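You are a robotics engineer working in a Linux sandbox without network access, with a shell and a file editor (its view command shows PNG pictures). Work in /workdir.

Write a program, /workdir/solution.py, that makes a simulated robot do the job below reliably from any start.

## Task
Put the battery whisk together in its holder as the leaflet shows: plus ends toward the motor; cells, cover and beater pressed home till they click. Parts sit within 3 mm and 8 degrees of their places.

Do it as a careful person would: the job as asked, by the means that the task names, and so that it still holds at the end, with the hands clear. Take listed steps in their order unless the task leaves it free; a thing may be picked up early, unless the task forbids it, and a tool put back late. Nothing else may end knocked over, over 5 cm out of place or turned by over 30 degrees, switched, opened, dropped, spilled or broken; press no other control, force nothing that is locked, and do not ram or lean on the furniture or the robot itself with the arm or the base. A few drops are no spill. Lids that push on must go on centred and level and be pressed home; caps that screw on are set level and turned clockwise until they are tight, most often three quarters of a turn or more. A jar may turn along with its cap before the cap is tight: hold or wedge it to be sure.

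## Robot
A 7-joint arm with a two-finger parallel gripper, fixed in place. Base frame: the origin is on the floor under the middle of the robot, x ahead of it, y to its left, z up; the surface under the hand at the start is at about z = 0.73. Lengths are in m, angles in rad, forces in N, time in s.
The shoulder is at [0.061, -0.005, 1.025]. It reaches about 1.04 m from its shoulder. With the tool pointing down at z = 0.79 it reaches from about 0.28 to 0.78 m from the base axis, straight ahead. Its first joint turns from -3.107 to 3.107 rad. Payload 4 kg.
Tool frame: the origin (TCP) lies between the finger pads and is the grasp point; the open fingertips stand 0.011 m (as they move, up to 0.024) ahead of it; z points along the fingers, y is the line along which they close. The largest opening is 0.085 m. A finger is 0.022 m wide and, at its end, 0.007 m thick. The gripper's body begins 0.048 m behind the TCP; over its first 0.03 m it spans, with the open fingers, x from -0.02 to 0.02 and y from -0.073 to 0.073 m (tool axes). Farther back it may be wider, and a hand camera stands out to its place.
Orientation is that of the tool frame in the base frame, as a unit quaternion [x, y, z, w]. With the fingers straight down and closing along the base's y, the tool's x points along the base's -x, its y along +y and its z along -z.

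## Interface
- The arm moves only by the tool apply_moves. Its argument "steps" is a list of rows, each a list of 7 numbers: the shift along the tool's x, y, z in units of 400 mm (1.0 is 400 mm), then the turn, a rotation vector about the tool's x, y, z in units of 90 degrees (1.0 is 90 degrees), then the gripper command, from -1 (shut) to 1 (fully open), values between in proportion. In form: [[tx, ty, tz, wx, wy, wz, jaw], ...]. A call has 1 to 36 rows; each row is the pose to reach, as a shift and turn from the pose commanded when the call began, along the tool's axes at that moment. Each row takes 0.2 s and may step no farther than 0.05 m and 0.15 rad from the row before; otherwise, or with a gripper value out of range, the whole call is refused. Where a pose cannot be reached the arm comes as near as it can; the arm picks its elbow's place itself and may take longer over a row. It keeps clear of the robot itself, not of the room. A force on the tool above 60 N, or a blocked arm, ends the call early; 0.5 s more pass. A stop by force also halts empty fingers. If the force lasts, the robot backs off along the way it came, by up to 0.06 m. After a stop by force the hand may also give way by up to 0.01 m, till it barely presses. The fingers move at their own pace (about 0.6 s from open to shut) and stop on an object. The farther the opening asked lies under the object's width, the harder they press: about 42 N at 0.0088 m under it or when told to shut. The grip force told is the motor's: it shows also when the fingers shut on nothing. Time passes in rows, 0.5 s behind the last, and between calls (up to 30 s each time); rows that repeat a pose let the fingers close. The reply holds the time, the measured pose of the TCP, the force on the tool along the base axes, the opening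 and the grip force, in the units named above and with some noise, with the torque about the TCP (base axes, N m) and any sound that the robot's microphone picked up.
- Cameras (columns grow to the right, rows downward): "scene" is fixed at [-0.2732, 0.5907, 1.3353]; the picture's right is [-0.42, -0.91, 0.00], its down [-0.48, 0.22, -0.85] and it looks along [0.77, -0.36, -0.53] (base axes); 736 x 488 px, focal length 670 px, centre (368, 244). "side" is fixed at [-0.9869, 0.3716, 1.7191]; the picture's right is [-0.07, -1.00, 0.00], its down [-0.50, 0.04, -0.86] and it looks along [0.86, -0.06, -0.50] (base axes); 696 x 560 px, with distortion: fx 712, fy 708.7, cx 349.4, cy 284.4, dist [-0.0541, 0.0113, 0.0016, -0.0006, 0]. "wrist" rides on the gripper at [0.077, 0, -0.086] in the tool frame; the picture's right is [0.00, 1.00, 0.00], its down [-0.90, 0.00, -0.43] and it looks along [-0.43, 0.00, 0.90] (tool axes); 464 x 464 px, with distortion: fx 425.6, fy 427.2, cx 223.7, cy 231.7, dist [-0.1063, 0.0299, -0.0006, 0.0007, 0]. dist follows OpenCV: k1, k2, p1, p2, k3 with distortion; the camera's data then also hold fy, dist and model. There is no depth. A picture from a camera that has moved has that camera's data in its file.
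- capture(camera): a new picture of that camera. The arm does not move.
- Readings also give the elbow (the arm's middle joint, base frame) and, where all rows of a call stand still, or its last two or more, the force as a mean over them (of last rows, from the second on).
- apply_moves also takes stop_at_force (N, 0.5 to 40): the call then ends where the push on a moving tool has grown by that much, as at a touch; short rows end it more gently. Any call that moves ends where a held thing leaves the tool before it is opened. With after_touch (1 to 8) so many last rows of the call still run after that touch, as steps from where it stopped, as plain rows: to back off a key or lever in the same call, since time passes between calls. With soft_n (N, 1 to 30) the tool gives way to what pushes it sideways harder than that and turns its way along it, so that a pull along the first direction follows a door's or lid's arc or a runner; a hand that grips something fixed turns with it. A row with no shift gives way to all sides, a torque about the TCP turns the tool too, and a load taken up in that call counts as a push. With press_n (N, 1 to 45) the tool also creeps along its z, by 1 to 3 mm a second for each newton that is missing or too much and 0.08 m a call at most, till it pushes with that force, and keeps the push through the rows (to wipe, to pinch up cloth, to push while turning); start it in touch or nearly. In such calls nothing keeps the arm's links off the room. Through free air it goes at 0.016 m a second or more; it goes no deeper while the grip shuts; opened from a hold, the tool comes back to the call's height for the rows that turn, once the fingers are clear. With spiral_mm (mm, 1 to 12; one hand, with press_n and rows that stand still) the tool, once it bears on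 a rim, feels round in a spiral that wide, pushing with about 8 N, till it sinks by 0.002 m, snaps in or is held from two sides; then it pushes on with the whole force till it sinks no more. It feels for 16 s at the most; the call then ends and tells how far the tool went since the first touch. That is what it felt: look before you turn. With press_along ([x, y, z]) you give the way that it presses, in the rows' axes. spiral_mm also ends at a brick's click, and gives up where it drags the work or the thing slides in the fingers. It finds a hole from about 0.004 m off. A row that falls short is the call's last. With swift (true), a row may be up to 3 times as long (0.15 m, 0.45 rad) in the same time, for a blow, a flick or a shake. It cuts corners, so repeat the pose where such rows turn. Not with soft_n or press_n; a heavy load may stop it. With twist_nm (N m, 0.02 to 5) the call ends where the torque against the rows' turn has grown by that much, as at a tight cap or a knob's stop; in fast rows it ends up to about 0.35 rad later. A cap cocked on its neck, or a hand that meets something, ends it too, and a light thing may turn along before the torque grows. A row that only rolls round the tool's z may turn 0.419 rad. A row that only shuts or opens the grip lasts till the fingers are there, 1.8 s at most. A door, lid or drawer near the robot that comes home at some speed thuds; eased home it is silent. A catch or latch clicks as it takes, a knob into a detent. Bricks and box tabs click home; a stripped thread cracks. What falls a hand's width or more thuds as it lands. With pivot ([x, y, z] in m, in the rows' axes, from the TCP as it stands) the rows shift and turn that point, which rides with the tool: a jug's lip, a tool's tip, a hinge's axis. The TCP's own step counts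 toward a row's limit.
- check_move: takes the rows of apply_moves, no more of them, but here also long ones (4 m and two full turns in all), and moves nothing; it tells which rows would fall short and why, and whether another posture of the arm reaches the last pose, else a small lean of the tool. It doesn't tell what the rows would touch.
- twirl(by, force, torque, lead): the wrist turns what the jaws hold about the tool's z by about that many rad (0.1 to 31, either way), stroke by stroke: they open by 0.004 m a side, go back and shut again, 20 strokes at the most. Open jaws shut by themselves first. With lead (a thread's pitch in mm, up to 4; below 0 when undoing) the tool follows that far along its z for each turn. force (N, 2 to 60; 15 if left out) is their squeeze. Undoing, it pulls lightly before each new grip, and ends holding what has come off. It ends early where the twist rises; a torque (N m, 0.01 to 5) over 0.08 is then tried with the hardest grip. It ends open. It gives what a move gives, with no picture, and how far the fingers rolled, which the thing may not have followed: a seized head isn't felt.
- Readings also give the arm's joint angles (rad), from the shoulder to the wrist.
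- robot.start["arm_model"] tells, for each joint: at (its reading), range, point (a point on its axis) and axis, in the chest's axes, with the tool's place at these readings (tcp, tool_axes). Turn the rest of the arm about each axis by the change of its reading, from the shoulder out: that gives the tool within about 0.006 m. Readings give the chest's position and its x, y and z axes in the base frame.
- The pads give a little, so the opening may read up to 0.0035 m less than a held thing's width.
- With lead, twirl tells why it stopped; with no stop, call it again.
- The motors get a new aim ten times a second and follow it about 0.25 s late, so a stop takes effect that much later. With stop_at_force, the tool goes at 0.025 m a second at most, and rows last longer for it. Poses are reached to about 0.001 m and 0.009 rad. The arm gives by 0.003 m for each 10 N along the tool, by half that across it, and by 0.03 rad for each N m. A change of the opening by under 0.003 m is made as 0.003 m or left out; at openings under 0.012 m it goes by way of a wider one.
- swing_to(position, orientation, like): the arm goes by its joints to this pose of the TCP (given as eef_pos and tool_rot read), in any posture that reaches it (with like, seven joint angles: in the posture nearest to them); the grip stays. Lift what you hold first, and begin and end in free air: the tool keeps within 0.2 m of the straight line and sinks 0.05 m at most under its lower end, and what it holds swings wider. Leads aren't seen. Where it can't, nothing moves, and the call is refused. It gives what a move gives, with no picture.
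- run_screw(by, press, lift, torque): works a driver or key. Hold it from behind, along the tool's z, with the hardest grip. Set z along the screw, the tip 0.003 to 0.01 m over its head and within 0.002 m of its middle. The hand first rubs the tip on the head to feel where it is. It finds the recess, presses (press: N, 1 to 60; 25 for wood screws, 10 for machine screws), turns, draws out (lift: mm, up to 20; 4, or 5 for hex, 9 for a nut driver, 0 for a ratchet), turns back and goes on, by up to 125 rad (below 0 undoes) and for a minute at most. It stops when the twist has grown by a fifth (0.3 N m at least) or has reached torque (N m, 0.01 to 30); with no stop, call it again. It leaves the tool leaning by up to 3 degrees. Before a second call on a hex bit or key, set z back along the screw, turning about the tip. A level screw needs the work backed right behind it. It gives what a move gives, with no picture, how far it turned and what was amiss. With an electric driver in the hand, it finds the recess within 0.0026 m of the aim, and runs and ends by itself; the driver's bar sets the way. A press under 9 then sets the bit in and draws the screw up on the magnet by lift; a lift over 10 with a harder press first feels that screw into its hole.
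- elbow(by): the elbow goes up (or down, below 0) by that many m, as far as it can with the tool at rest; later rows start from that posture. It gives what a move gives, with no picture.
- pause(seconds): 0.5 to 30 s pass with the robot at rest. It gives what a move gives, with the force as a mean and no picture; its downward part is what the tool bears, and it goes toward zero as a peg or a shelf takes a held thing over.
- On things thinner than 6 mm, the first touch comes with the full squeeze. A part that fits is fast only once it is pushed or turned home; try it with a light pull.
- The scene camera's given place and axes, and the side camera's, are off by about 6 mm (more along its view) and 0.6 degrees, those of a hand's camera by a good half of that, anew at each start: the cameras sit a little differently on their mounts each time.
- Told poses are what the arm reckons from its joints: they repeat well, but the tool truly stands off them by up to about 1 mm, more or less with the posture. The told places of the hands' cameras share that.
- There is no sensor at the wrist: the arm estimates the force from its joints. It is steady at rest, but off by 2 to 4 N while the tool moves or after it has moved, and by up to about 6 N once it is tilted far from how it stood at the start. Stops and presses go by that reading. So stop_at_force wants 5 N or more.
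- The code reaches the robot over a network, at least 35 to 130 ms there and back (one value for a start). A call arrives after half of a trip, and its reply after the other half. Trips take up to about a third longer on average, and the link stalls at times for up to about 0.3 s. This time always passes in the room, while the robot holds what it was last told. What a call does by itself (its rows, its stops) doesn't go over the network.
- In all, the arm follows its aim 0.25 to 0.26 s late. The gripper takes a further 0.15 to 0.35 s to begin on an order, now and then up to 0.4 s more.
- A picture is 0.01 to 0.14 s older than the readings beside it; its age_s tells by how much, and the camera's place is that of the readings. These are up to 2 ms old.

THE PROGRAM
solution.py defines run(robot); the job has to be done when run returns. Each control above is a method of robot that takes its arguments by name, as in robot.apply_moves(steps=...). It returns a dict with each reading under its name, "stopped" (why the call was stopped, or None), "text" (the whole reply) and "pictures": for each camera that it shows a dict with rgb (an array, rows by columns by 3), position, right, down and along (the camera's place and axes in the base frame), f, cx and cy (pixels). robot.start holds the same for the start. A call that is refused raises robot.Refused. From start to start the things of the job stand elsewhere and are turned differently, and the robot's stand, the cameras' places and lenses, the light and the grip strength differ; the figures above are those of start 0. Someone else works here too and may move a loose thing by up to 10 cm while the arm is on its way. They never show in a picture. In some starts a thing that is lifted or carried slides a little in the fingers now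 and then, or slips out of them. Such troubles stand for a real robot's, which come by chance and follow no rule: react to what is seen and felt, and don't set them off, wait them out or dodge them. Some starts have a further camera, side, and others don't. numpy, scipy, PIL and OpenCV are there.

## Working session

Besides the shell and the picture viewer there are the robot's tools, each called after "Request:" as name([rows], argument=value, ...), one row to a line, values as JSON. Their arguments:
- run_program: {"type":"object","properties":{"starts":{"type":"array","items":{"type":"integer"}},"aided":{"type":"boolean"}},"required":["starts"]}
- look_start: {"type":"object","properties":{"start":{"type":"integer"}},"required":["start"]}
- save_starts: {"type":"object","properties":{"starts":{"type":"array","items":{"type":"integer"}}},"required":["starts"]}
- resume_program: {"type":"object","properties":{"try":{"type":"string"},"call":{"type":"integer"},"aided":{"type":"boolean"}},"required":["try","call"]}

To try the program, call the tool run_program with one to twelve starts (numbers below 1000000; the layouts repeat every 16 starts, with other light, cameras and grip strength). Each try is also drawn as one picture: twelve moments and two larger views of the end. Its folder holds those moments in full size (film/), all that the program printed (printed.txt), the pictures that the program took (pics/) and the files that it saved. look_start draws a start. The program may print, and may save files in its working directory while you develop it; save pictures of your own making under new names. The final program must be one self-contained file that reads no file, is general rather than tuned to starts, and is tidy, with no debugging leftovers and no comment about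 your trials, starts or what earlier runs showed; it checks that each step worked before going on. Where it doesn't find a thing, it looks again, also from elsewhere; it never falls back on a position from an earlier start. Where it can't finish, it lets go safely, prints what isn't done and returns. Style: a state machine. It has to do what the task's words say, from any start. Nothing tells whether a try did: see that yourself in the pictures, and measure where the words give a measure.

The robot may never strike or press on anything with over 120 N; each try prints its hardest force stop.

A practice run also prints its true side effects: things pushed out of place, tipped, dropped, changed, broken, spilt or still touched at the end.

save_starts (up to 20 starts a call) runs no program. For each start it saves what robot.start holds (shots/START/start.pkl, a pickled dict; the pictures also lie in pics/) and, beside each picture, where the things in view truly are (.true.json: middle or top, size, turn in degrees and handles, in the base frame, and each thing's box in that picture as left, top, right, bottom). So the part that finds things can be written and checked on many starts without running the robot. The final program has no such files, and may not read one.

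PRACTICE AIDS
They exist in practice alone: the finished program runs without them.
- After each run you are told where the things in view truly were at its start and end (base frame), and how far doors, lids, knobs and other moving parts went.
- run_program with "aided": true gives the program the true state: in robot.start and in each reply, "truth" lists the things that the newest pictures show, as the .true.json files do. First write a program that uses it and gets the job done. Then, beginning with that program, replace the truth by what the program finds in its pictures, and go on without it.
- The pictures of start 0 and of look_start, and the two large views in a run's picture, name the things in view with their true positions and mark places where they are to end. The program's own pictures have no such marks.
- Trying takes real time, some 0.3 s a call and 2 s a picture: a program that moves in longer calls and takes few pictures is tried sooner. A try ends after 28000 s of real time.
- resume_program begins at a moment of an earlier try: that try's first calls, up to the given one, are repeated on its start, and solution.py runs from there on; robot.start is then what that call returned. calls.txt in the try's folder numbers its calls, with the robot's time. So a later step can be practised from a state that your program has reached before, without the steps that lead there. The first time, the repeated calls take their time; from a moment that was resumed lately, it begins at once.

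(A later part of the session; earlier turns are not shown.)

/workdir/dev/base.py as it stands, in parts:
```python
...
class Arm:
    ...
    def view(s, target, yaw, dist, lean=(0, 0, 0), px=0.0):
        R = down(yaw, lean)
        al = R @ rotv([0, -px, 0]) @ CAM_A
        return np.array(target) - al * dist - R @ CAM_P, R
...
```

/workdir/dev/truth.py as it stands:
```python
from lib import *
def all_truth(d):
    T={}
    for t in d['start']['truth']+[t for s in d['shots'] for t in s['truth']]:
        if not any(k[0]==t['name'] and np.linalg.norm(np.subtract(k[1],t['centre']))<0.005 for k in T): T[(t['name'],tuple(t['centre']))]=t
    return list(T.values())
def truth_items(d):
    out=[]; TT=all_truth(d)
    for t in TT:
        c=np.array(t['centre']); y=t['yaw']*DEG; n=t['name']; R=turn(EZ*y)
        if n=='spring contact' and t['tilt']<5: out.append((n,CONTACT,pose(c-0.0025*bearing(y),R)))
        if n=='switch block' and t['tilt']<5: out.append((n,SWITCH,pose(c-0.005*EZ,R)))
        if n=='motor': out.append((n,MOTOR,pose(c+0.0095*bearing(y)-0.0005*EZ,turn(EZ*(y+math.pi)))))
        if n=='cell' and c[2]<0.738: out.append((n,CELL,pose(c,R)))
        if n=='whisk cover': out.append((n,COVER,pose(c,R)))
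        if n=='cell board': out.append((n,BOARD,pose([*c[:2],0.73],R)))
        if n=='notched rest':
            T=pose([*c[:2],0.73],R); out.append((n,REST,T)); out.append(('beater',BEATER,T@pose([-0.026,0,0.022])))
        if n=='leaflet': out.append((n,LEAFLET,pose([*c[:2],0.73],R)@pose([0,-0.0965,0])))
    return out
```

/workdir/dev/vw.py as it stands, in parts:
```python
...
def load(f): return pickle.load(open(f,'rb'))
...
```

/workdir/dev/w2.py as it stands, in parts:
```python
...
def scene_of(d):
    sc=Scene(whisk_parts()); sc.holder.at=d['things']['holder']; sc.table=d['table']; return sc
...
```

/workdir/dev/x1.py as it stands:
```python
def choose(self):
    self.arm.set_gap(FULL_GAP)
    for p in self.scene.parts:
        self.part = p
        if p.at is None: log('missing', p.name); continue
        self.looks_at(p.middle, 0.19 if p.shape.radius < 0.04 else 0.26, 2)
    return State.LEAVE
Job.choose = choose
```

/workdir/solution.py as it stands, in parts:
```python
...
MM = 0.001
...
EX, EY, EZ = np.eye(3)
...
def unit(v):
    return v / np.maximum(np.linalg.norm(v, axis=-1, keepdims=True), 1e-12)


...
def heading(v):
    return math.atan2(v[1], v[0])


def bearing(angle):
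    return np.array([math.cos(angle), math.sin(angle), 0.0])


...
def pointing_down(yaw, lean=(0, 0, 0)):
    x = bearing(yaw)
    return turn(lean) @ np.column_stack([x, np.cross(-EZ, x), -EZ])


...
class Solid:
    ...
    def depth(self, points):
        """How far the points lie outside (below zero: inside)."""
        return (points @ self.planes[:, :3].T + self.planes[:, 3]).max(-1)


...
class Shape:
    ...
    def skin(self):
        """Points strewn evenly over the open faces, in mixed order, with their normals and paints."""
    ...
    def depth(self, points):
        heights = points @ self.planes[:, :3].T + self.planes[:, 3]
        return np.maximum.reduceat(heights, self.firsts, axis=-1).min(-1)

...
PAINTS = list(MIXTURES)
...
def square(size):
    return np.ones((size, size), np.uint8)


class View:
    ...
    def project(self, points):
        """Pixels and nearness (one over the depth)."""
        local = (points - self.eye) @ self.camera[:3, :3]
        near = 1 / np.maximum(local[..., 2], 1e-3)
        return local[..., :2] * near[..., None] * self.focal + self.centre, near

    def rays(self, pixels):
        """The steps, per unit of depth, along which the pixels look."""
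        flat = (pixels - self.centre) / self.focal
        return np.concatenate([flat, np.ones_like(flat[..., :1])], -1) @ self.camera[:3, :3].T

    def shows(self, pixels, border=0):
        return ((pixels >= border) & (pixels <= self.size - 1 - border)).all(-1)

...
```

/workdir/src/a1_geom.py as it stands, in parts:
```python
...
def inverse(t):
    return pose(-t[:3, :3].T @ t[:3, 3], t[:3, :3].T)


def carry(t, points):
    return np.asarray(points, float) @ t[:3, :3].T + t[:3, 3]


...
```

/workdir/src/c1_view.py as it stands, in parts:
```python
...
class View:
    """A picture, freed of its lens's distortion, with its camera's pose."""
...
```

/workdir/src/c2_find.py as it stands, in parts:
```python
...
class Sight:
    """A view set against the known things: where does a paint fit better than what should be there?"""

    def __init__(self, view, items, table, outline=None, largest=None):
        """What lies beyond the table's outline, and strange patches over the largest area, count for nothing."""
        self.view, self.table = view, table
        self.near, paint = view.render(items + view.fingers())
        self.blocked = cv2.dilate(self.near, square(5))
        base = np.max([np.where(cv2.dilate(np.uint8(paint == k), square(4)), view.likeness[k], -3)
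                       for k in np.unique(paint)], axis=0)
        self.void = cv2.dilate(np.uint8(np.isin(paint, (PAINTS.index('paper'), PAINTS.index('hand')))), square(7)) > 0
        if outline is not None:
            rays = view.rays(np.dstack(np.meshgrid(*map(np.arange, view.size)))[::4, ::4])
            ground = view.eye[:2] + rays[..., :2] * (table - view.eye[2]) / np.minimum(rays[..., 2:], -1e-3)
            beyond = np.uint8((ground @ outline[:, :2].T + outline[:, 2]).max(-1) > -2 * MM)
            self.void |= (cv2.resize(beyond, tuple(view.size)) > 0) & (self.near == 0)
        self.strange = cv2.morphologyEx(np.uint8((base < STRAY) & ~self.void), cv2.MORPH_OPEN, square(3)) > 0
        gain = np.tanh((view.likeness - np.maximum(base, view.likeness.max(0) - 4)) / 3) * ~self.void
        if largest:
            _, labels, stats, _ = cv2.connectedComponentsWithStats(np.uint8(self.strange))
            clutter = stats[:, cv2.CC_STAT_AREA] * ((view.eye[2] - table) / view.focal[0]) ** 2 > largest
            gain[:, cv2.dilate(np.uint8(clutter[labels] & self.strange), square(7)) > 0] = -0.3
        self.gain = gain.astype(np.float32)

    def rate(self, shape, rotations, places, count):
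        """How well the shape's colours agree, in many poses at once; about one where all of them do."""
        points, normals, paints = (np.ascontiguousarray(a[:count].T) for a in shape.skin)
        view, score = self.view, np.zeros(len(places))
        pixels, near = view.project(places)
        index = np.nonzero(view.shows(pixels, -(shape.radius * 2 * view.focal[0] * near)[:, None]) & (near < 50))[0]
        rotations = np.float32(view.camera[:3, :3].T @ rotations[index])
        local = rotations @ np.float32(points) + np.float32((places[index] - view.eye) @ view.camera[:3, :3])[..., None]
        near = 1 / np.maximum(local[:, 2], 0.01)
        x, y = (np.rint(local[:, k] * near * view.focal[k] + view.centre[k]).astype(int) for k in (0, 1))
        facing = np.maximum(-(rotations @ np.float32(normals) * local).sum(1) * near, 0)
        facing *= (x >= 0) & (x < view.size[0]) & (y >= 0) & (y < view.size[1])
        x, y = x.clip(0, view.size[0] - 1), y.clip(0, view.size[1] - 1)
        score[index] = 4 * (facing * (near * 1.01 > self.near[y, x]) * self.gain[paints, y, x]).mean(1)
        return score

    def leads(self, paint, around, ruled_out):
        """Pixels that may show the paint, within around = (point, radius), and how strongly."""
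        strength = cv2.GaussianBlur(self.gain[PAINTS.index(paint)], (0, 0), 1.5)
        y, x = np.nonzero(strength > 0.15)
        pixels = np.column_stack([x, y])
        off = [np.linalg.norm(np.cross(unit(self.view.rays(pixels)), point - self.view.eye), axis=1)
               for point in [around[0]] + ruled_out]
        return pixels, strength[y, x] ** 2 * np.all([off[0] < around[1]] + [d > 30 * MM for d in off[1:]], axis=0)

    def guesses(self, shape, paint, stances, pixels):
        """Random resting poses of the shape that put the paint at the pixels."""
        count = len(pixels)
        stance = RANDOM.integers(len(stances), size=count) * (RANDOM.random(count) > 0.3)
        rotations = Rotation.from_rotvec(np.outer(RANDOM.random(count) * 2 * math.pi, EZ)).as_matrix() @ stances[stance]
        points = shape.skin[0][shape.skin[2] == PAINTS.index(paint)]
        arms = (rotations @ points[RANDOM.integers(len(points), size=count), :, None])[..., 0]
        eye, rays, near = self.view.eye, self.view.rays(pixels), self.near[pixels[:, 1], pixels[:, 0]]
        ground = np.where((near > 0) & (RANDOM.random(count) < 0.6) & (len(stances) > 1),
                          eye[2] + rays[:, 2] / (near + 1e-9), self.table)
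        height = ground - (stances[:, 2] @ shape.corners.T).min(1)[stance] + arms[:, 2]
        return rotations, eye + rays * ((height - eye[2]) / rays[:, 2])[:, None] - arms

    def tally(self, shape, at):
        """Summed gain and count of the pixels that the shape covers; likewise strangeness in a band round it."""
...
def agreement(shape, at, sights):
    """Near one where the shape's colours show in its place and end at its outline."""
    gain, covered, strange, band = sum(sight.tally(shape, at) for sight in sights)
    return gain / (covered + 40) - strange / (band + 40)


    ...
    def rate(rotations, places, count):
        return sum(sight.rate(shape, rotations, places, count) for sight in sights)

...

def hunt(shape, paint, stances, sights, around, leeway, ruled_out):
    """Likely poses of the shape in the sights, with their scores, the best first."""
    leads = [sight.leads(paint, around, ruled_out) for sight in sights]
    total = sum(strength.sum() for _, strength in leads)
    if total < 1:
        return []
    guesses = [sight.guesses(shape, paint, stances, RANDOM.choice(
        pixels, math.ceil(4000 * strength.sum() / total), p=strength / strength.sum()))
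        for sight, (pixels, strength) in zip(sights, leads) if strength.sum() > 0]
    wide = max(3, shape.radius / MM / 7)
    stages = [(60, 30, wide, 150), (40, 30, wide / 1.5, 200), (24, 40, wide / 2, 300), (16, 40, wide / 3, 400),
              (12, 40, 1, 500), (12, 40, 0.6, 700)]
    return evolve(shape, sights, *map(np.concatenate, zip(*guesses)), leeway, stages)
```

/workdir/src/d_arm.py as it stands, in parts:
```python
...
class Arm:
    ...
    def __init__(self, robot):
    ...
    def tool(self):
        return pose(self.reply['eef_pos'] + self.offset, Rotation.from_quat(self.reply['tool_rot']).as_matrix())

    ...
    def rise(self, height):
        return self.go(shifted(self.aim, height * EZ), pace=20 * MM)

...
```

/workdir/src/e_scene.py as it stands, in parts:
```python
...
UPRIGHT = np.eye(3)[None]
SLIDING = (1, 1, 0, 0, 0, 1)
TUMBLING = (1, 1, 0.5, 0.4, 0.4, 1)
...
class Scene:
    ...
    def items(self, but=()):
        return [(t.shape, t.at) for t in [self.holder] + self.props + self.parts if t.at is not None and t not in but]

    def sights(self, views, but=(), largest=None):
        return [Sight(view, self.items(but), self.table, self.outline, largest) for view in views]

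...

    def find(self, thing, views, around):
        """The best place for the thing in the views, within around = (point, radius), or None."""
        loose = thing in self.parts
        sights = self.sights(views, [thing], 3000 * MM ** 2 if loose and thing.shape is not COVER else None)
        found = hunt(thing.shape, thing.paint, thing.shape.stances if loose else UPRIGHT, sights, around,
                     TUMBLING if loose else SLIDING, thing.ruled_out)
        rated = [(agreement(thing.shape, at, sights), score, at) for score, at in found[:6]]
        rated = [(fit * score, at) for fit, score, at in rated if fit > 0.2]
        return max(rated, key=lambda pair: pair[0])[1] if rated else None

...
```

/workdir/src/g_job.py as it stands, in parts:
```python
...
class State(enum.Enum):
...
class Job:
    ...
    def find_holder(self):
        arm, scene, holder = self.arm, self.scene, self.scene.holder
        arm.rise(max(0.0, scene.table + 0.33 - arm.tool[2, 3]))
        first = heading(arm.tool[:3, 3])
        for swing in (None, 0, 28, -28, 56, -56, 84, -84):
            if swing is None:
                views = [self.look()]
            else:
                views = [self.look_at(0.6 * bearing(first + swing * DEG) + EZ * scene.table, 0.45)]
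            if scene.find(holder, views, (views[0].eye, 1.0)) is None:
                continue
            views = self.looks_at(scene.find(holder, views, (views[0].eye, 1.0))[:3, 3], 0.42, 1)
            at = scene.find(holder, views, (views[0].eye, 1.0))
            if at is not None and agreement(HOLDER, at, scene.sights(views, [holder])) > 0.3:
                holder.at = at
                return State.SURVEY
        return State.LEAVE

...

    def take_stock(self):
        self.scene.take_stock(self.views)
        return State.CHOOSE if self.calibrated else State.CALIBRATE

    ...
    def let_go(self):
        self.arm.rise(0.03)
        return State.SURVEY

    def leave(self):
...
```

View /workdir/view/o.png

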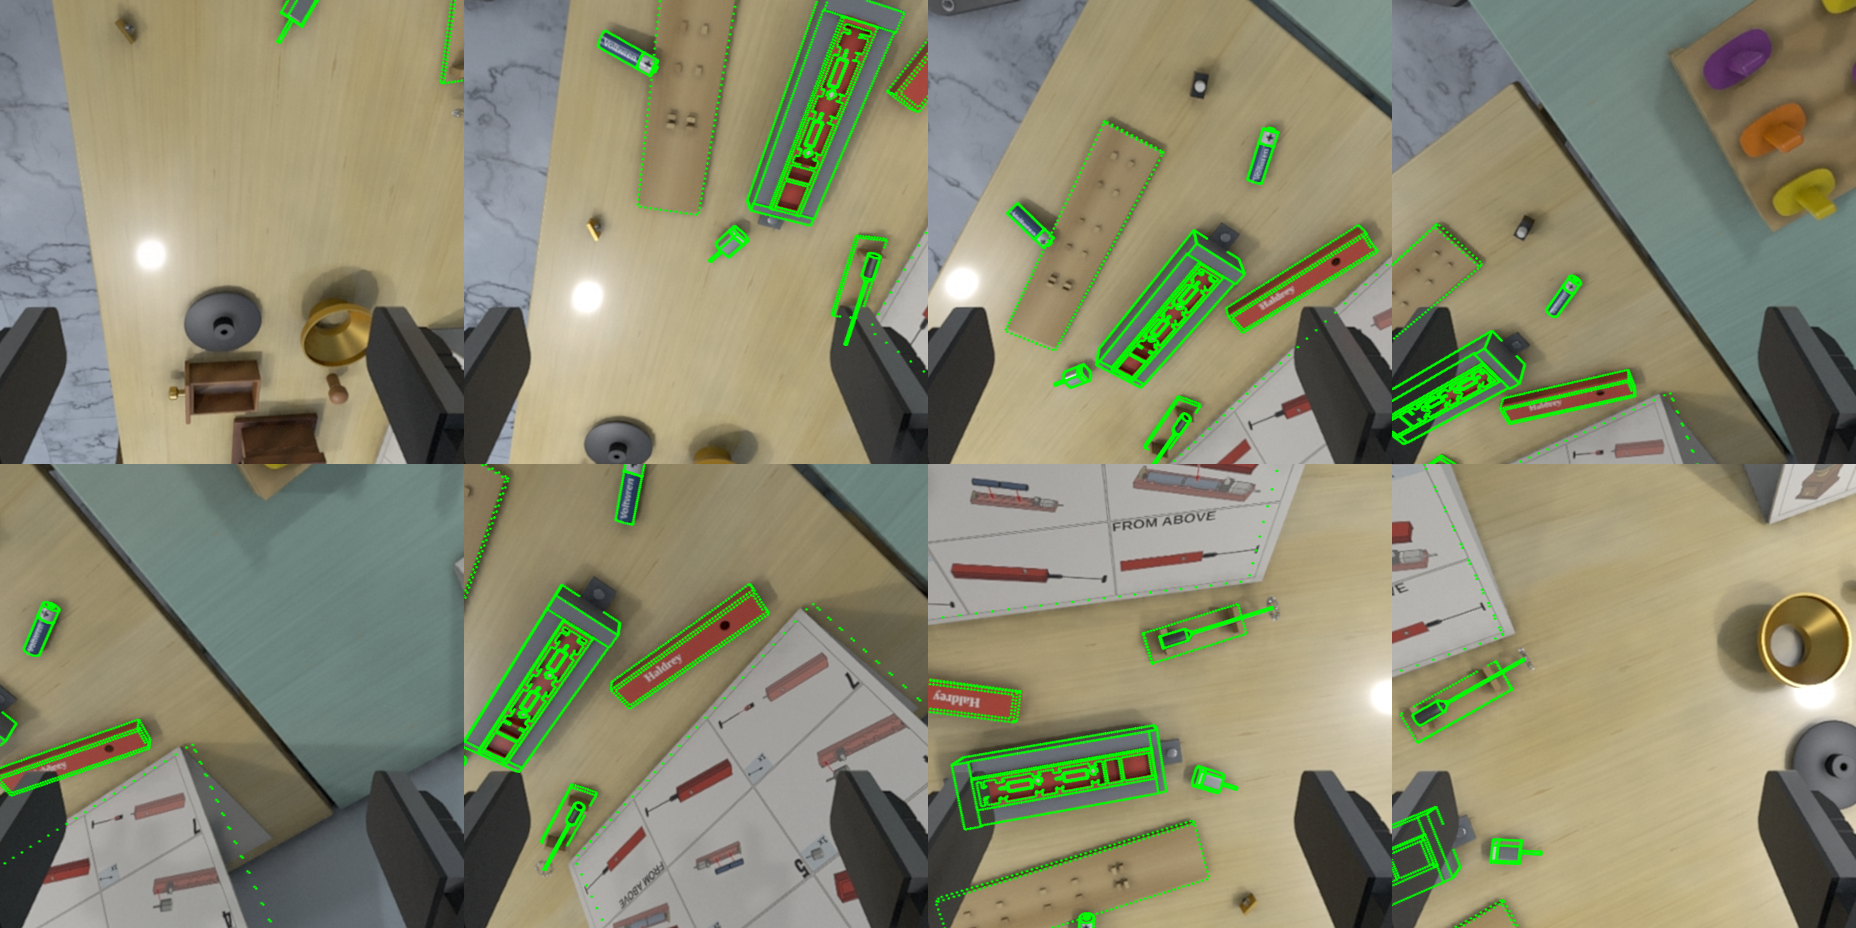

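```bash
cd /workdir && cat > dev/w3.py <<'EOF'
from w2 import *
for run in ('010_start46','010_start32'):
    d=load('/workdir/runs/'+run+'/data.pkl'); sc=scene_of(d); V=[View(s['pic'],d['mount'],s['gap']) for s in d['shots'] if s['tag'] in('survey','calibrate')][:12]
    sc.take_stock(V); H=sc.holder.at
    for t in sc.parts[:2]:
        S=sc.sights(V,[t],3000e-6)
        for s,at in hunt(t.shape,t.paint,t.shape.stances,S,(H[:3,3],0.7),TUMBLING,[])[:12:2]:
            print(t.name,round(s,2),carry(inverse(H),at[:3,3])*1000,round(agreement(t.shape,at,S),2))
        for x in all_truth(d):
            if x['name']==t.name: print('  true',carry(inverse(H),x['centre'])*1000)
EOF
./py dev/w3.py
```

```text
spring contact 2.19 [442.02  31.69 -16.37] -0.08
spring contact 2.17 [444.13  30.7  -16.89] -0.11
spring contact 2.13 [439.33  43.27 -17.71] -0.06
spring contact 2.12 [440.26  35.93 -16.43] -0.08
spring contact 2.07 [439.57  35.36 -16.68] -0.17
  true [ 155.74 -166.73  -16.43]
switch block 1.62 [456.57 -54.48 -14.47] -0.43
switch block 1.61 [455.78 -62.57  -9.47] -0.57
switch block 1.6 [453.41 -62.07 -12.14] -0.58
switch block 1.58 [460.34 -64.05 -13.74] -0.59
switch block 1.58 [468.06 -62.31 -19.57] -0.62
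switch block 1.57 [448.6  -55.25 -12.77] -0.36
  true [-210.21 -110.33  -12.92]
spring contact 3.49 [480.91  24.24 -22.04] -0.36
spring contact 3.46 [481.51  22.65 -20.83] -0.36
spring contact 3.43 [481.04  21.67 -20.18] -0.35
spring contact 3.23 [469.09  21.   -11.89] -0.35
spring contact 3.09 [439.09  41.1  -17.23] -0.02
  true [-99.92 122.01 -18.68]
switch block 2.85 [113.72  94.37 -10.54] 0.53
switch block 2.51 [110.9   92.46  -4.61] 0.43
switch block 2.36 [113.36  94.33 -11.38] 0.38
switch block 2.18 [117.63  96.68 -14.73] 0.43
switch block 1.91 [115.98  96.06 -14.41] 0.44
switch block 1.57 [114.33  96.17 -16.14] 0.34
  true [ 32.33 -43.03 -20.04]
```

```bash
cd /workdir && ./py - <<'EOF'
s=open('src/c2_find.py').read()
s=s.replace('''    def __init__(self, view, items, table, outline=None, largest=None):
        """What lies beyond the table's outline, and strange patches over the largest area, count for nothing."""
''','''    def __init__(self, view, items, table, outline):
''')
a=s.index("        gain = np.tanh("); b=s.index("    def rate(self, shape")
s=s[:a]+'''        self.gain = np.tanh((view.likeness - np.maximum(base, view.likeness.max(0) - 4)) / 3) * ~self.void
        self.spent = np.zeros_like(self.void)

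    def pass_over(self, point):
        """Takes no more leads from the strange patch at the point."""
        pixel, near = self.view.project(point)
        spot = np.zeros(self.void.shape, np.uint8)
        if self.view.shows(pixel, -30):
            cv2.circle(spot, pixel.astype(int).tolist(), int(12 * MM * self.view.focal[0] * near), 1, -1)
            labels = cv2.connectedComponents(cv2.dilate(np.uint8(self.strange), square(3)))[1]
            patch = np.isin(labels, labels[(spot > 0) & self.strange])
            self.spent |= cv2.dilate(spot | patch, square(7)) > 0

'''+s[b:]
a=s.index("    def leads("); b=s.index("    def guesses(")
s=s[:a]+'''    def leads(self, paint, around):
        """Pixels that may show the paint, within around = (point, radius), and how strongly."""
        strength = cv2.GaussianBlur(self.gain[PAINTS.index(paint)], (0, 0), 1.5)
        y, x = np.nonzero((strength > 0.15) & ~self.spent)
        pixels = np.column_stack([x, y])
        off = np.linalg.norm(np.cross(unit(self.view.rays(pixels)), around[0] - self.view.eye), axis=1)
        return pixels, strength[y, x] ** 2 * (off < around[1])

'''+s[b:]
s=s.replace(", leeway, ruled_out):",", leeway):").replace("sight.leads(paint, around, ruled_out)","sight.leads(paint, around)")
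s=s.replace("(facing * (near * 1.01 > self.near[y, x]) * self.gain[paints, y, x]).mean(1)","(facing * np.where(near * 1.01 > self.near[y, x], self.gain[paints, y, x], 0)).mean(1)")
open('src/c2_find.py','w').write(s)
s=open('src/e_scene.py').read()
s=s.replace('''    def sights(self, views, but=(), largest=None):
        return [Sight(view, self.items(but), self.table, self.outline, largest) for view in views]''','''    def sights(self, views, but=()):
        return [Sight(view, self.items(but), self.table, self.outline) for view in views]''')
a=s.index("    def find(self"); b=s.index("    def take_stock(")
s=s[:a]+'''    def clash(self, thing, at):
        """The share of the thing that would be deep inside the table or another thing."""
        points = carry(at, thing.shape.skin[0][:300])
        depths = [points[:, 2] - self.table] + [shape.depth(carry(inverse(there), points))
                                                for shape, there in self.items([thing])]
        return (np.min(depths, axis=0) < -3 * MM).mean()

    def candidates(self, thing, sights, around):
        loose = thing in self.parts
        return [at for _, at in hunt(thing.shape, thing.paint, thing.shape.stances if loose else UPRIGHT, sights,
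                                     around, TUMBLING if loose else SLIDING)]

    def find(self, thing, views, around):
        """The thing's rough pose in the views, within around = (point, radius), or None."""
        sights, best, least = self.sights(views, [thing]), None, 0.25
        spent = list(thing.ruled_out)
        for _ in range(8):
            for sight in sights:
                for point in spent:
                    sight.pass_over(point)
            found = self.candidates(thing, sights, around)[:4]
            for at in found:
                fit = agreement(thing.shape, at, sights) - 3 * self.clash(thing, at)
                if fit > least:
                    best, least = at, fit
            if least > 0.5 or not found:
                break
            spent = [found[0][:3, 3]]
        return best

'''+s[b:]
open('src/e_scene.py','w').write(s)
s=open('src/d_arm.py').read()
s+='''
    def straighten(self, height):
        """If the arm stands twisted, swings it into its plain posture, with the hand at the given height."""
        joints = self.reply['joint angles']
        if joints[1] > 0 and abs(joints[2]) < 1.2:
            return
        self.rise(max(0.0, height - self.aim[2, 3]))
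        out = heading(self.aim[:3, 3] - self.shoulder)
        roll = float(np.clip(self.roll(self.aim), -1.5, 1.5))
        place = self.shoulder * [1, 1, 0] + 0.48 * bearing(out) + EZ * height
        try:
            self.reply = self.robot.swing_to(position=place.tolist(), like=[out, 0.4, 0, 1.3, 0, 1.4, roll],
                                             orientation=Rotation.from_matrix(pointing_down(out + roll)).as_quat().tolist())
        except self.robot.Refused:
            self.reply = self.robot.elbow(by=0.3)
        self.aim = self.tool
'''
open('src/d_arm.py','w').write(s)
s=open('src/g_job.py').read()
s=s.replace("        arm.rise(max(0.0, scene.table + 0.33 - arm.tool[2, 3]))\n","        arm.straighten(scene.table + 0.39)\n        arm.rise(max(0.0, scene.table + 0.33 - arm.tool[2, 3]))\n")
s=s.replace('''        self.arm.rise(0.03)
        return State.SURVEY''','''        self.arm.rise(0.03)
        self.arm.straighten(self.scene.table + 0.39)
        return State.FIND_HOLDER if self.scene.holder.at is None else State.SURVEY''')
open('src/g_job.py','w').write(s)
EOF
./py dev/w2.py '010_start[34][26]'; cat src/*.py dev/hook.py dev/x1.py > solution.py
```

```text
t32 26s 2246 leafle BAD 29/0.64; cell b 2/0.78; notche 2/0.52; spring 2/0.42; switch 1/0.69; motor BAD 19/0.45; front  3/0.73; rear c 3/0.75; cover 2/0.70; beater 7/0.38
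t36 15s 329 leafle BAD 18/0.69; cell b 2/0.80; notche 3/0.65; spring 3/0.70; switch 2/0.58; motor 3/0.65; front  4/0.76; rear c 1/0.60; cover 2/0.65; beater 2/0.56
t46 14s 1246 leafle BAD 20/0.69; cell b 3/0.83; notche 2/0.68; spring 3/0.59; switch block MISSING; motor 3/0.58; front  3/0.74; rear c 3/0.58; cover 4/0.67; beater 5/0.52
```

Request:
run_program(starts=[33,34,35,37,38,39,40,41,42,43,44,45], aided=true)

```text
start 33: the simulator could not run this start; take another

start 34: the program did not end by itself; ended at 32 s after 28 calls; force stops 0; side effects: none; picture: runs/012_start34/film.png
truly, at the start (base frame, m): spring contact middle [0.181, 0.391, 0.738], turned 140.0 degrees; switch block middle [0.465, 0.15, 0.742], turned 172.0 degrees; motor middle [0.585, 0.129, 0.738], turned 129.0 degrees; cell middle [0.502, 0.439, 0.737], turned -165.0 degrees; cell middle [0.561, 0.234, 0.737], turned -128.0 degrees; whisk cover middle [0.343, 0.546, 0.738], turned -166.0 degrees; beater middle [0.616, 0.304, 0.752], turned -146.0 degrees; cell board middle [0.361, 0.29, 0.737], turned -45.0 degrees; whisk shell middle [0.439, 0.374, 0.759], turned -45.0 degrees; hopper cover middle [0.707, -0.014, 0.741], turned 135.0 degrees
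truly, at the end (base frame, m): spring contact middle [0.181, 0.391, 0.738], turned 140.0 degrees; switch block middle [0.465, 0.15, 0.742], turned 172.0 degrees; motor middle [0.585, 0.129, 0.738], turned 129.0 degrees; cell middle [0.502, 0.439, 0.737], turned -165.0 degrees; cell middle [0.561, 0.234, 0.737], turned -128.0 degrees; whisk cover middle [0.343, 0.546, 0.738], turned -166.0 degrees; beater middle [0.616, 0.304, 0.752], turned -146.0 degrees; lolly stick middle [0.021, 0.587, 0.789], turned -45.0 degrees; lolly stick middle [0.064, 0.629, 0.789], turned -45.0 degrees; lolly stick middle [0.106, 0.672, 0.789], turned -45.0 degrees; lolly stick middle [-0.042, 0.651, 0.789], turned -45.0 degrees; slotted block middle [0.032, 0.661, 0.759], turned -45.0 degrees; lolly stick middle [0.0, 0.693, 0.789], turned -45.0 degrees; lolly stick middle [0.042, 0.735, 0.789], turned -45.0 degrees; cell board middle [0.361, 0.29, 0.737], turned -45.0 degrees; whisk shell middle [0.439, 0.374, 0.759], turned -45.0 degrees

start 35: the simulator could not run this start; take another

start 37: the program ran to its end; ended at 1 s after 2 calls; force stops 0; side effects: none; picture: runs/012_start37/film.png
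truly, at the start (base frame, m): spring contact middle [0.388, 0.331, 0.738], turned 166.0 degrees; switch block middle [0.349, 0.384, 0.742], turned 34.0 degrees; motor middle [0.502, 0.112, 0.738], turned 141.0 degrees; cell middle [0.493, 0.237, 0.737], turned 134.0 degrees; cell middle [0.566, 0.212, 0.737], turned 76.0 degrees; whisk cover middle [0.406, 0.577, 0.738], turned -51.0 degrees; beater middle [0.623, 0.302, 0.752], turned -150.0 degrees; hopper cover middle [0.707, -0.014, 0.741], turned 135.0 degrees; grounds drawer middle [0.771, -0.092, 0.75], turned -45.0 degrees; mill hopper middle [0.799, 0.078, 0.751], turned 135.0 degrees; crank grip middle [0.891, 0.014, 0.749], turned 135.0 degrees; notched rest middle [0.61, 0.316, 0.741], turned -47.0 degrees; cell board middle [0.361, 0.29, 0.737], turned -45.0 degrees
truly, at the end (base frame, m): spring contact middle [0.388, 0.331, 0.738], turned 166.0 degrees; switch block middle [0.349, 0.384, 0.742], turned 34.0 degrees; motor middle [0.502, 0.112, 0.738], turned 141.0 degrees; cell middle [0.493, 0.237, 0.737], turned 134.0 degrees; cell middle [0.566, 0.212, 0.737], turned 76.0 degrees; whisk cover middle [0.406, 0.577, 0.738], turned -51.0 degrees; beater middle [0.623, 0.302, 0.752], turned -150.0 degrees; hopper cover middle [0.707, -0.014, 0.741], turned 135.0 degrees; grounds drawer middle [0.771, -0.092, 0.75], turned -45.0 degrees; mill hopper middle [0.799, 0.078, 0.751], turned 135.0 degrees
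Traceback (most recent call last):
  File "solution.py", line 1336, in run
    try: J.run()
         ~~~~~^^
  File "solution.py", line 1172, in run
    state = getattr(self, state.name.lower())()
  File "solution.py", line 1330, in g
    try: return f(self)
                ~^^^^^^
  File "solution.py", line 1237, in find_holder
    views = self.looks_at(scene.find(holder, views, (views[0].eye, 1.0))[:3, 3], 0.42, 1)
                          ~~~~~~~~~~~~~~~~~~~~~~~~~~~~~~~~~~~~~~~~~~~~~~^^^^^^^
TypeError: 'NoneType' object is not subscriptable

calls 2 t 1.4 shots 1

start 38: the program ran to its end; ended at 195 s after 87 calls; force stops 0; side effects: none; picture: runs/012_start38/film.png
truly, at the start (base frame, m): spring contact middle [0.719, 0.155, 0.738], turned 140.0 degrees; switch block middle [0.685, 0.285, 0.742], turned -87.0 degrees; motor middle [0.632, 0.212, 0.738], turned 120.0 degrees; cell middle [0.302, 0.428, 0.737], turned 74.0 degrees; cell middle [0.563, 0.245, 0.737], turned -37.0 degrees; whisk cover middle [0.494, 0.59, 0.738], turned 51.0 degrees; beater middle [0.667, 0.389, 0.752], turned -155.0 degrees; lolly stick middle [0.127, 0.622, 0.789], turned -45.0 degrees; cell board middle [0.403, 0.391, 0.737], turned -65.0 degrees; lolly stick middle [0.17, 0.665, 0.789], turned -45.0 degrees; lolly stick middle [0.212, 0.707, 0.789], turned -45.0 degrees; lolly stick middle [0.064, 0.686, 0.789], turned -45.0 degrees; slotted block middle [0.138, 0.696, 0.759], turned -45.0 degrees; whisk shell middle [0.545, 0.409, 0.759], turned -45.0 degrees; lolly stick middle [0.106, 0.728, 0.789], turned -45.0 degrees; lolly stick middle [0.148, 0.771, 0.789], turned -45.0 degrees
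truly, at the end (base frame, m): spring contact middle [0.719, 0.155, 0.738], turned 140.0 degrees; switch block middle [0.685, 0.285, 0.742], turned -87.0 degrees; motor middle [0.632, 0.212, 0.738], turned 120.0 degrees; cell middle [0.302, 0.428, 0.737], turned 74.0 degrees; cell middle [0.563, 0.245, 0.737], turned -37.0 degrees; whisk cover middle [0.494, 0.59, 0.738], turned 51.0 degrees; beater middle [0.667, 0.389, 0.752], turned -155.0 degrees; leaflet middle [0.811, 0.449, 0.863], turned -47.0 degrees; notched rest middle [0.655, 0.404, 0.741], turned -52.0 degrees; whisk shell middle [0.545, 0.409, 0.759], turned -45.0 degrees; cell board middle [0.403, 0.391, 0.737], turned -65.0 degrees; mill hopper middle [0.905, 0.113, 0.751], turned 135.0 degrees; hopper cover middle [0.813, 0.021, 0.741], turned 135.0 degrees
calls 87 t 194.7 shots 28

start 39: the simulator could not run this start; take another

start 40: the program ran to its end; ended at 219 s after 87 calls; force stops 0; side effects: none; picture: runs/012_start40/film.png
truly, at the start (base frame, m): spring contact middle [0.368, 0.26, 0.738], turned 92.0 degrees; switch block middle [0.626, 0.119, 0.742], turned -93.0 degrees; motor middle [0.591, 0.169, 0.738], turned 170.0 degrees; cell middle [0.645, 0.22, 0.737], turned 72.0 degrees; cell middle [0.439, 0.225, 0.741], turned 56.0 degrees; whisk cover middle [0.337, 0.453, 0.738], turned 52.0 degrees; beater middle [0.657, 0.351, 0.752], turned -150.0 degrees; cell board middle [0.458, 0.286, 0.737], turned -52.0 degrees; whisk shell middle [0.51, 0.374, 0.759], turned -45.0 degrees; lolly stick middle [0.092, 0.587, 0.789], turned -45.0 degrees; lolly stick middle [0.134, 0.629, 0.789], turned -45.0 degrees; lolly stick middle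 [0.177, 0.672, 0.789], turned -45.0 degrees; notched rest middle [0.644, 0.366, 0.741], turned -47.0 degrees; slotted block middle [0.103, 0.661, 0.759], turned -45.0 degrees
truly, at the end (base frame, m): spring contact middle [0.368, 0.26, 0.738], turned 92.0 degrees; switch block middle [0.626, 0.119, 0.742], turned -93.0 degrees; motor middle [0.591, 0.169, 0.738], turned 170.0 degrees; cell middle [0.645, 0.22, 0.737], turned 72.0 degrees; cell middle [0.439, 0.225, 0.741], turned 56.0 degrees; whisk cover middle [0.337, 0.453, 0.738], turned 52.0 degrees; beater middle [0.657, 0.351, 0.752], turned -150.0 degrees; notched rest middle [0.644, 0.366, 0.741], turned -47.0 degrees; leaflet middle [0.688, 0.54, 0.863], turned -40.0 degrees; whisk shell middle [0.51, 0.374, 0.759], turned -45.0 degrees; cell board middle [0.458, 0.286, 0.737], turned -52.0 degrees; mill hopper middle [0.87, 0.078, 0.751], turned 135.0 degrees; hopper cover middle [0.778, -0.014, 0.741], turned 135.0 degrees
calls 87 t 218.9 shots 28

start 41: the program ran to its end; ended at 215 s after 80 calls; force stops 0; side effects: none; picture: runs/012_start41/film.png
truly, at the start (base frame, m): spring contact middle [0.411, 0.311, 0.738], turned 0.0 degrees; switch block middle [0.48, 0.413, 0.742], turned -9.0 degrees; motor middle [0.513, 0.141, 0.738], turned 128.0 degrees; cell middle [0.203, 0.444, 0.737], turned -168.0 degrees; cell middle [0.284, 0.512, 0.737], turned 168.0 degrees; whisk cover middle [0.418, 0.536, 0.738], turned 111.0 degrees; beater middle [0.547, 0.431, 0.752], turned -144.0 degrees; whisk shell middle [0.439, 0.374, 0.759], turned -45.0 degrees; cell board middle [0.361, 0.29, 0.737], turned -45.0 degrees; lolly stick middle [0.021, 0.587, 0.789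], turned -45.0 degrees; lolly stick middle [0.064, 0.629, 0.789], turned -45.0 degrees; notched rest middle [0.533, 0.444, 0.741], turned -41.0 degrees
truly, at the end (base frame, m): spring contact middle [0.411, 0.311, 0.738], turned 0.0 degrees; switch block middle [0.48, 0.413, 0.742], turned -9.0 degrees; motor middle [0.513, 0.141, 0.738], turned 128.0 degrees; cell middle [0.203, 0.444, 0.737], turned -168.0 degrees; cell middle [0.284, 0.512, 0.737], turned 168.0 degrees; whisk cover middle [0.418, 0.536, 0.738], turned 111.0 degrees; beater middle [0.547, 0.431, 0.752], turned -144.0 degrees; whisk shell middle [0.439, 0.374, 0.759], turned -45.0 degrees; notched rest middle [0.533, 0.444, 0.741], turned -41.0 degrees; leaflet middle [0.667, 0.534, 0.863], turned -46.0 degrees; cell board middle [0.361, 0.29, 0.737], turned -45.0 degrees; lolly stick middle [0.106, 0.672, 0.789], turned -45.0 degrees; lolly stick middle [0.064, 0.629, 0.789], turned -45.0 degrees; lolly stick middle [0.021, 0.587, 0.789], turned -45.0 degrees
calls 80 t 215.1 shots 26

start 42: the simulator could not run this start; take another

start 43: the program did not end by itself; ended at 133 s after 48 calls; force stops 0; side effects: none; picture: runs/012_start43/film.png
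truly, at the start (base frame, m): spring contact middle [0.519, 0.493, 0.738], turned 178.0 degrees; switch block middle [0.366, 0.557, 0.742], turned 63.0 degrees; motor middle [0.415, 0.29, 0.738], turned 130.0 degrees; cell middle [0.293, 0.489, 0.745], turned -23.0 degrees; cell middle [0.235, 0.413, 0.737], turned 7.0 degrees; whisk cover middle [0.523, 0.665, 0.738], turned -107.0 degrees; beater middle [0.529, 0.349, 0.752], turned 170.0 degrees; mill hopper middle [0.47, 0.04, 0.751], turned 90.0 degrees; crank grip middle [0.49, -0.07, 0.749], turned 90.0 degrees; hopper cover middle [0.34, 0.04, 0.741], turned 90.0 degrees; grounds drawer middle [0.33, -0.06, 0.75], turned -90.0 degrees; mill body middle [0.42, -0.2, 0.765], turned -90.0 degrees; leaflet middle [0.689, -0.2, 0.863], turned -90.0 degrees; notched rest middle [0.528, 0.369, 0.741], turned -87.0 degrees
truly, at the end (base frame, m): spring contact middle [0.519, 0.493, 0.738], turned 178.0 degrees; switch block middle [0.366, 0.557, 0.742], turned 63.0 degrees; motor middle [0.415, 0.29, 0.738], turned 130.0 degrees; cell middle [0.293, 0.489, 0.745], turned -23.0 degrees; cell middle [0.235, 0.413, 0.737], turned 7.0 degrees; whisk cover middle [0.523, 0.665, 0.738], turned -107.0 degrees; beater middle [0.529, 0.349, 0.752], turned 170.0 degrees; whisk shell middle [0.425, 0.504, 0.759], turned -90.0 degrees; cell board middle [0.31, 0.5, 0.737], turned -90.0 degrees; notched rest middle [0.528, 0.369, 0.741], turned -87.0 degrees; leaflet middle [0.678, 0.425, 0.863], turned -91.0 degrees

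start 44: the simulator could not run this start; take another

start 45: the simulator could not run this start; take another
```

```bash
cd /workdir && cat > dev/w3.py <<'EOF'
from w2 import *
run='010_start46'
d=load('/workdir/runs/'+run+'/data.pkl'); sc=scene_of(d); V=[View(s['pic'],d['mount'],s['gap']) for s in d['shots'] if s['tag'] in('survey','calibrate')][:12]
sc.take_stock(V); H=sc.holder.at; t=sc.parts[1]
c=[np.array(x['centre']) for x in all_truth(d) if x['name']==t.name][0]
S=sc.sights(V,[t])
for s,at in hunt(t.shape,t.paint,t.shape.stances,S,(c,0.03),TUMBLING)[:3]: print(s,agreement(t.shape,at,S),sc.clash(t,at),[x.tally(t.shape,at) for x in S if x.tally(t.shape,at)[1]])
for k in range(8):
    r=hunt(t.shape,t.paint,t.shape.stances,S,(H[:3,3],0.7),TUMBLING); s,at=r[0]
    print(round(s,2),carry(inverse(H),at[:3,3])*1000,agreement(t.shape,at,S))
    for x in S: x.pass_over(at[:3,3])
EOF
./py dev/w3.py
```

```text
0.7274522185325623 0.5377495440072537 0.0 [array([239.91, 398.  ,   0.  , 513.  ]), array([158.57, 303.  ,   0.  , 388.  ])]
0.716246634721756 0.557071236388324 0.0 [array([244.33, 385.  ,   0.  , 508.  ]), array([162.33, 305.  ,   0.  , 395.  ])]
0.35482702404260635 0.1815977989880825 0.0 [array([ 49.23, 361.  ,   6.  , 517.  ]), array([ 84.7, 312. ,   0. , 405. ])]
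2.55 [433.85 -59.91 -17.53] 0.06321855449068836
1.34 [502.01 212.5  -22.22] 0.09121015543393107
1.05 [-97.13   1.23 -18.23] 0.3885589506184442
0.96 [-98.25  11.24 -16.25] 0.22348952853064022
0.82 [-95.61  -9.18 -16.68] 0.3358794174276638
0.71 [-211.13 -111.31  -19.93] 0.5196832494532808
0.62 [-195.6   258.39  -22.53] 0.08544063462890689
0.75 [-94.59  13.91 -12.14] 0.22162590436754512
```

```bash
cd /workdir && ls runs/012_*; for s in 34 43; do echo == $s; tail -3 runs/012_start$s/printed.txt; tail -3 runs/012_start$s/log.txt | cut -c1-200; done; free -m; cat /sys/fs/cgroup/memory.max /sys/fs/cgroup/memory.peak /sys/fs/cgroup/memory.events 2>/dev/null; nproc; df -h /workdir | tail -1; du -sh runs
```

```text
runs/012_start33:
log.txt
pics
printed.txt
solution.py

runs/012_start34:
calls.txt
film
film.png
log.txt
pics
printed.txt
solution.py

runs/012_start35:
log.txt
pics
printed.txt
solution.py

runs/012_start37:
calls.txt
data.pkl
film
film.png
log.txt
pics
printed.txt
solution.py

runs/012_start38:
calls.txt
data.pkl
film
film.png
log.txt
pics
printed.txt
solution.py

runs/012_start39:
log.txt
pics
printed.txt
solution.py

runs/012_start40:
calls.txt
data.pkl
film
film.png
log.txt
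pics
printed.txt
solution.py

runs/012_start41:
calls.txt
data.pkl
film
film.png
log.txt
pics
printed.txt
solution.py

runs/012_start42:
log.txt
pics
printed.txt
solution.py

runs/012_start43:
calls.txt
film
film.png
log.txt
pics
printed.txt
solution.py

runs/012_start44:
log.txt
pics
printed.txt
solution.py

runs/012_start45:
log.txt
pics
printed.txt
solution.py
== 34
   #25 shot 8
   #28 shot 9
#28 t=31.6 TAKE_STOCK None j [0.902, 0.661, -1.103, 1.292, 0.581, 1.525, 1.792]
== 43
   #45 shot 14
   #48 shot 15
#48 t=133.1 TAKE_STOCK None j [0.84, 0.929, -0.26, 1.133, 0.229, 1.107, -0.949]
               total        used        free      shared  buff/cache   available
Mem:            3984         342        3474          13         386        3642
Swap:              0           0           0
2
/dev/vda        252G  2.3G   79G   3% /
757M	runs
```

```bash
cd /workdir && cat > dev/w4.py <<'EOF'
from w2 import *
import resource,cProfile,pstats
rss=lambda: resource.getrusage(resource.RUSAGE_SELF).ru_maxrss//1024
print(rss())
d=load('/workdir/runs/010_start46/data.pkl'); sc=scene_of(d); print(rss())
V=[View(s['pic'],d['mount'],s['gap']) for s in d['shots'] if s['tag'] in('survey','calibrate')][:12]; print(rss(),V[0].likeness.dtype,V[0].opponents.dtype)
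cProfile.run('sc.take_stock(V)','/tmp/p'); print(rss())
pstats.Stats('/tmp/p').sort_stats('tottime').print_stats(12)
EOF
./py dev/w4.py | cut -c1-150 | grep -v '^$'
```

```text
84
102
287 float32 float32
442
Sun Dec 27 16:54:51 2026    /tmp/p
         731134 function calls in 14.693 seconds
   Ordered by: internal time
   List reduced from 248 to 12 due to restriction <12>
   ncalls  tottime  percall  cumtime  percall filename:lineno(function)
     1932    5.621    0.003    7.875    0.004 /workdir/src/c2_find.py:51(rate)
     1104    1.442    0.001    1.442    0.001 {distanceTransform}
    95855    1.260    0.000    1.260    0.000 {method 'reduce' of 'numpy.ufunc' objects}
      132    0.900    0.007    2.661    0.020 /workdir/src/c2_find.py:25(__init__)
     5796    0.816    0.000    1.048    0.000 /workdir/src/c2_find.py:60(<genexpr>)
     1236    0.793    0.001    1.468    0.001 /workdir/src/c1_view.py:59(render)
     3312    0.531    0.000    0.531    0.000 {method 'nonzero' of 'numpy.ndarray' objects}
     1104    0.383    0.000    2.868    0.003 /workdir/src/c2_find.py:88(tally)
    18972    0.291    0.000    0.299    0.000 /workdir/src/c1_view.py:45(project)
    47933    0.258    0.000    0.258    0.000 {method 'astype' of 'numpy.ndarray' objects}
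      161    0.257    0.002    0.483    0.003 /workdir/src/c2_find.py:103(distinct)
```

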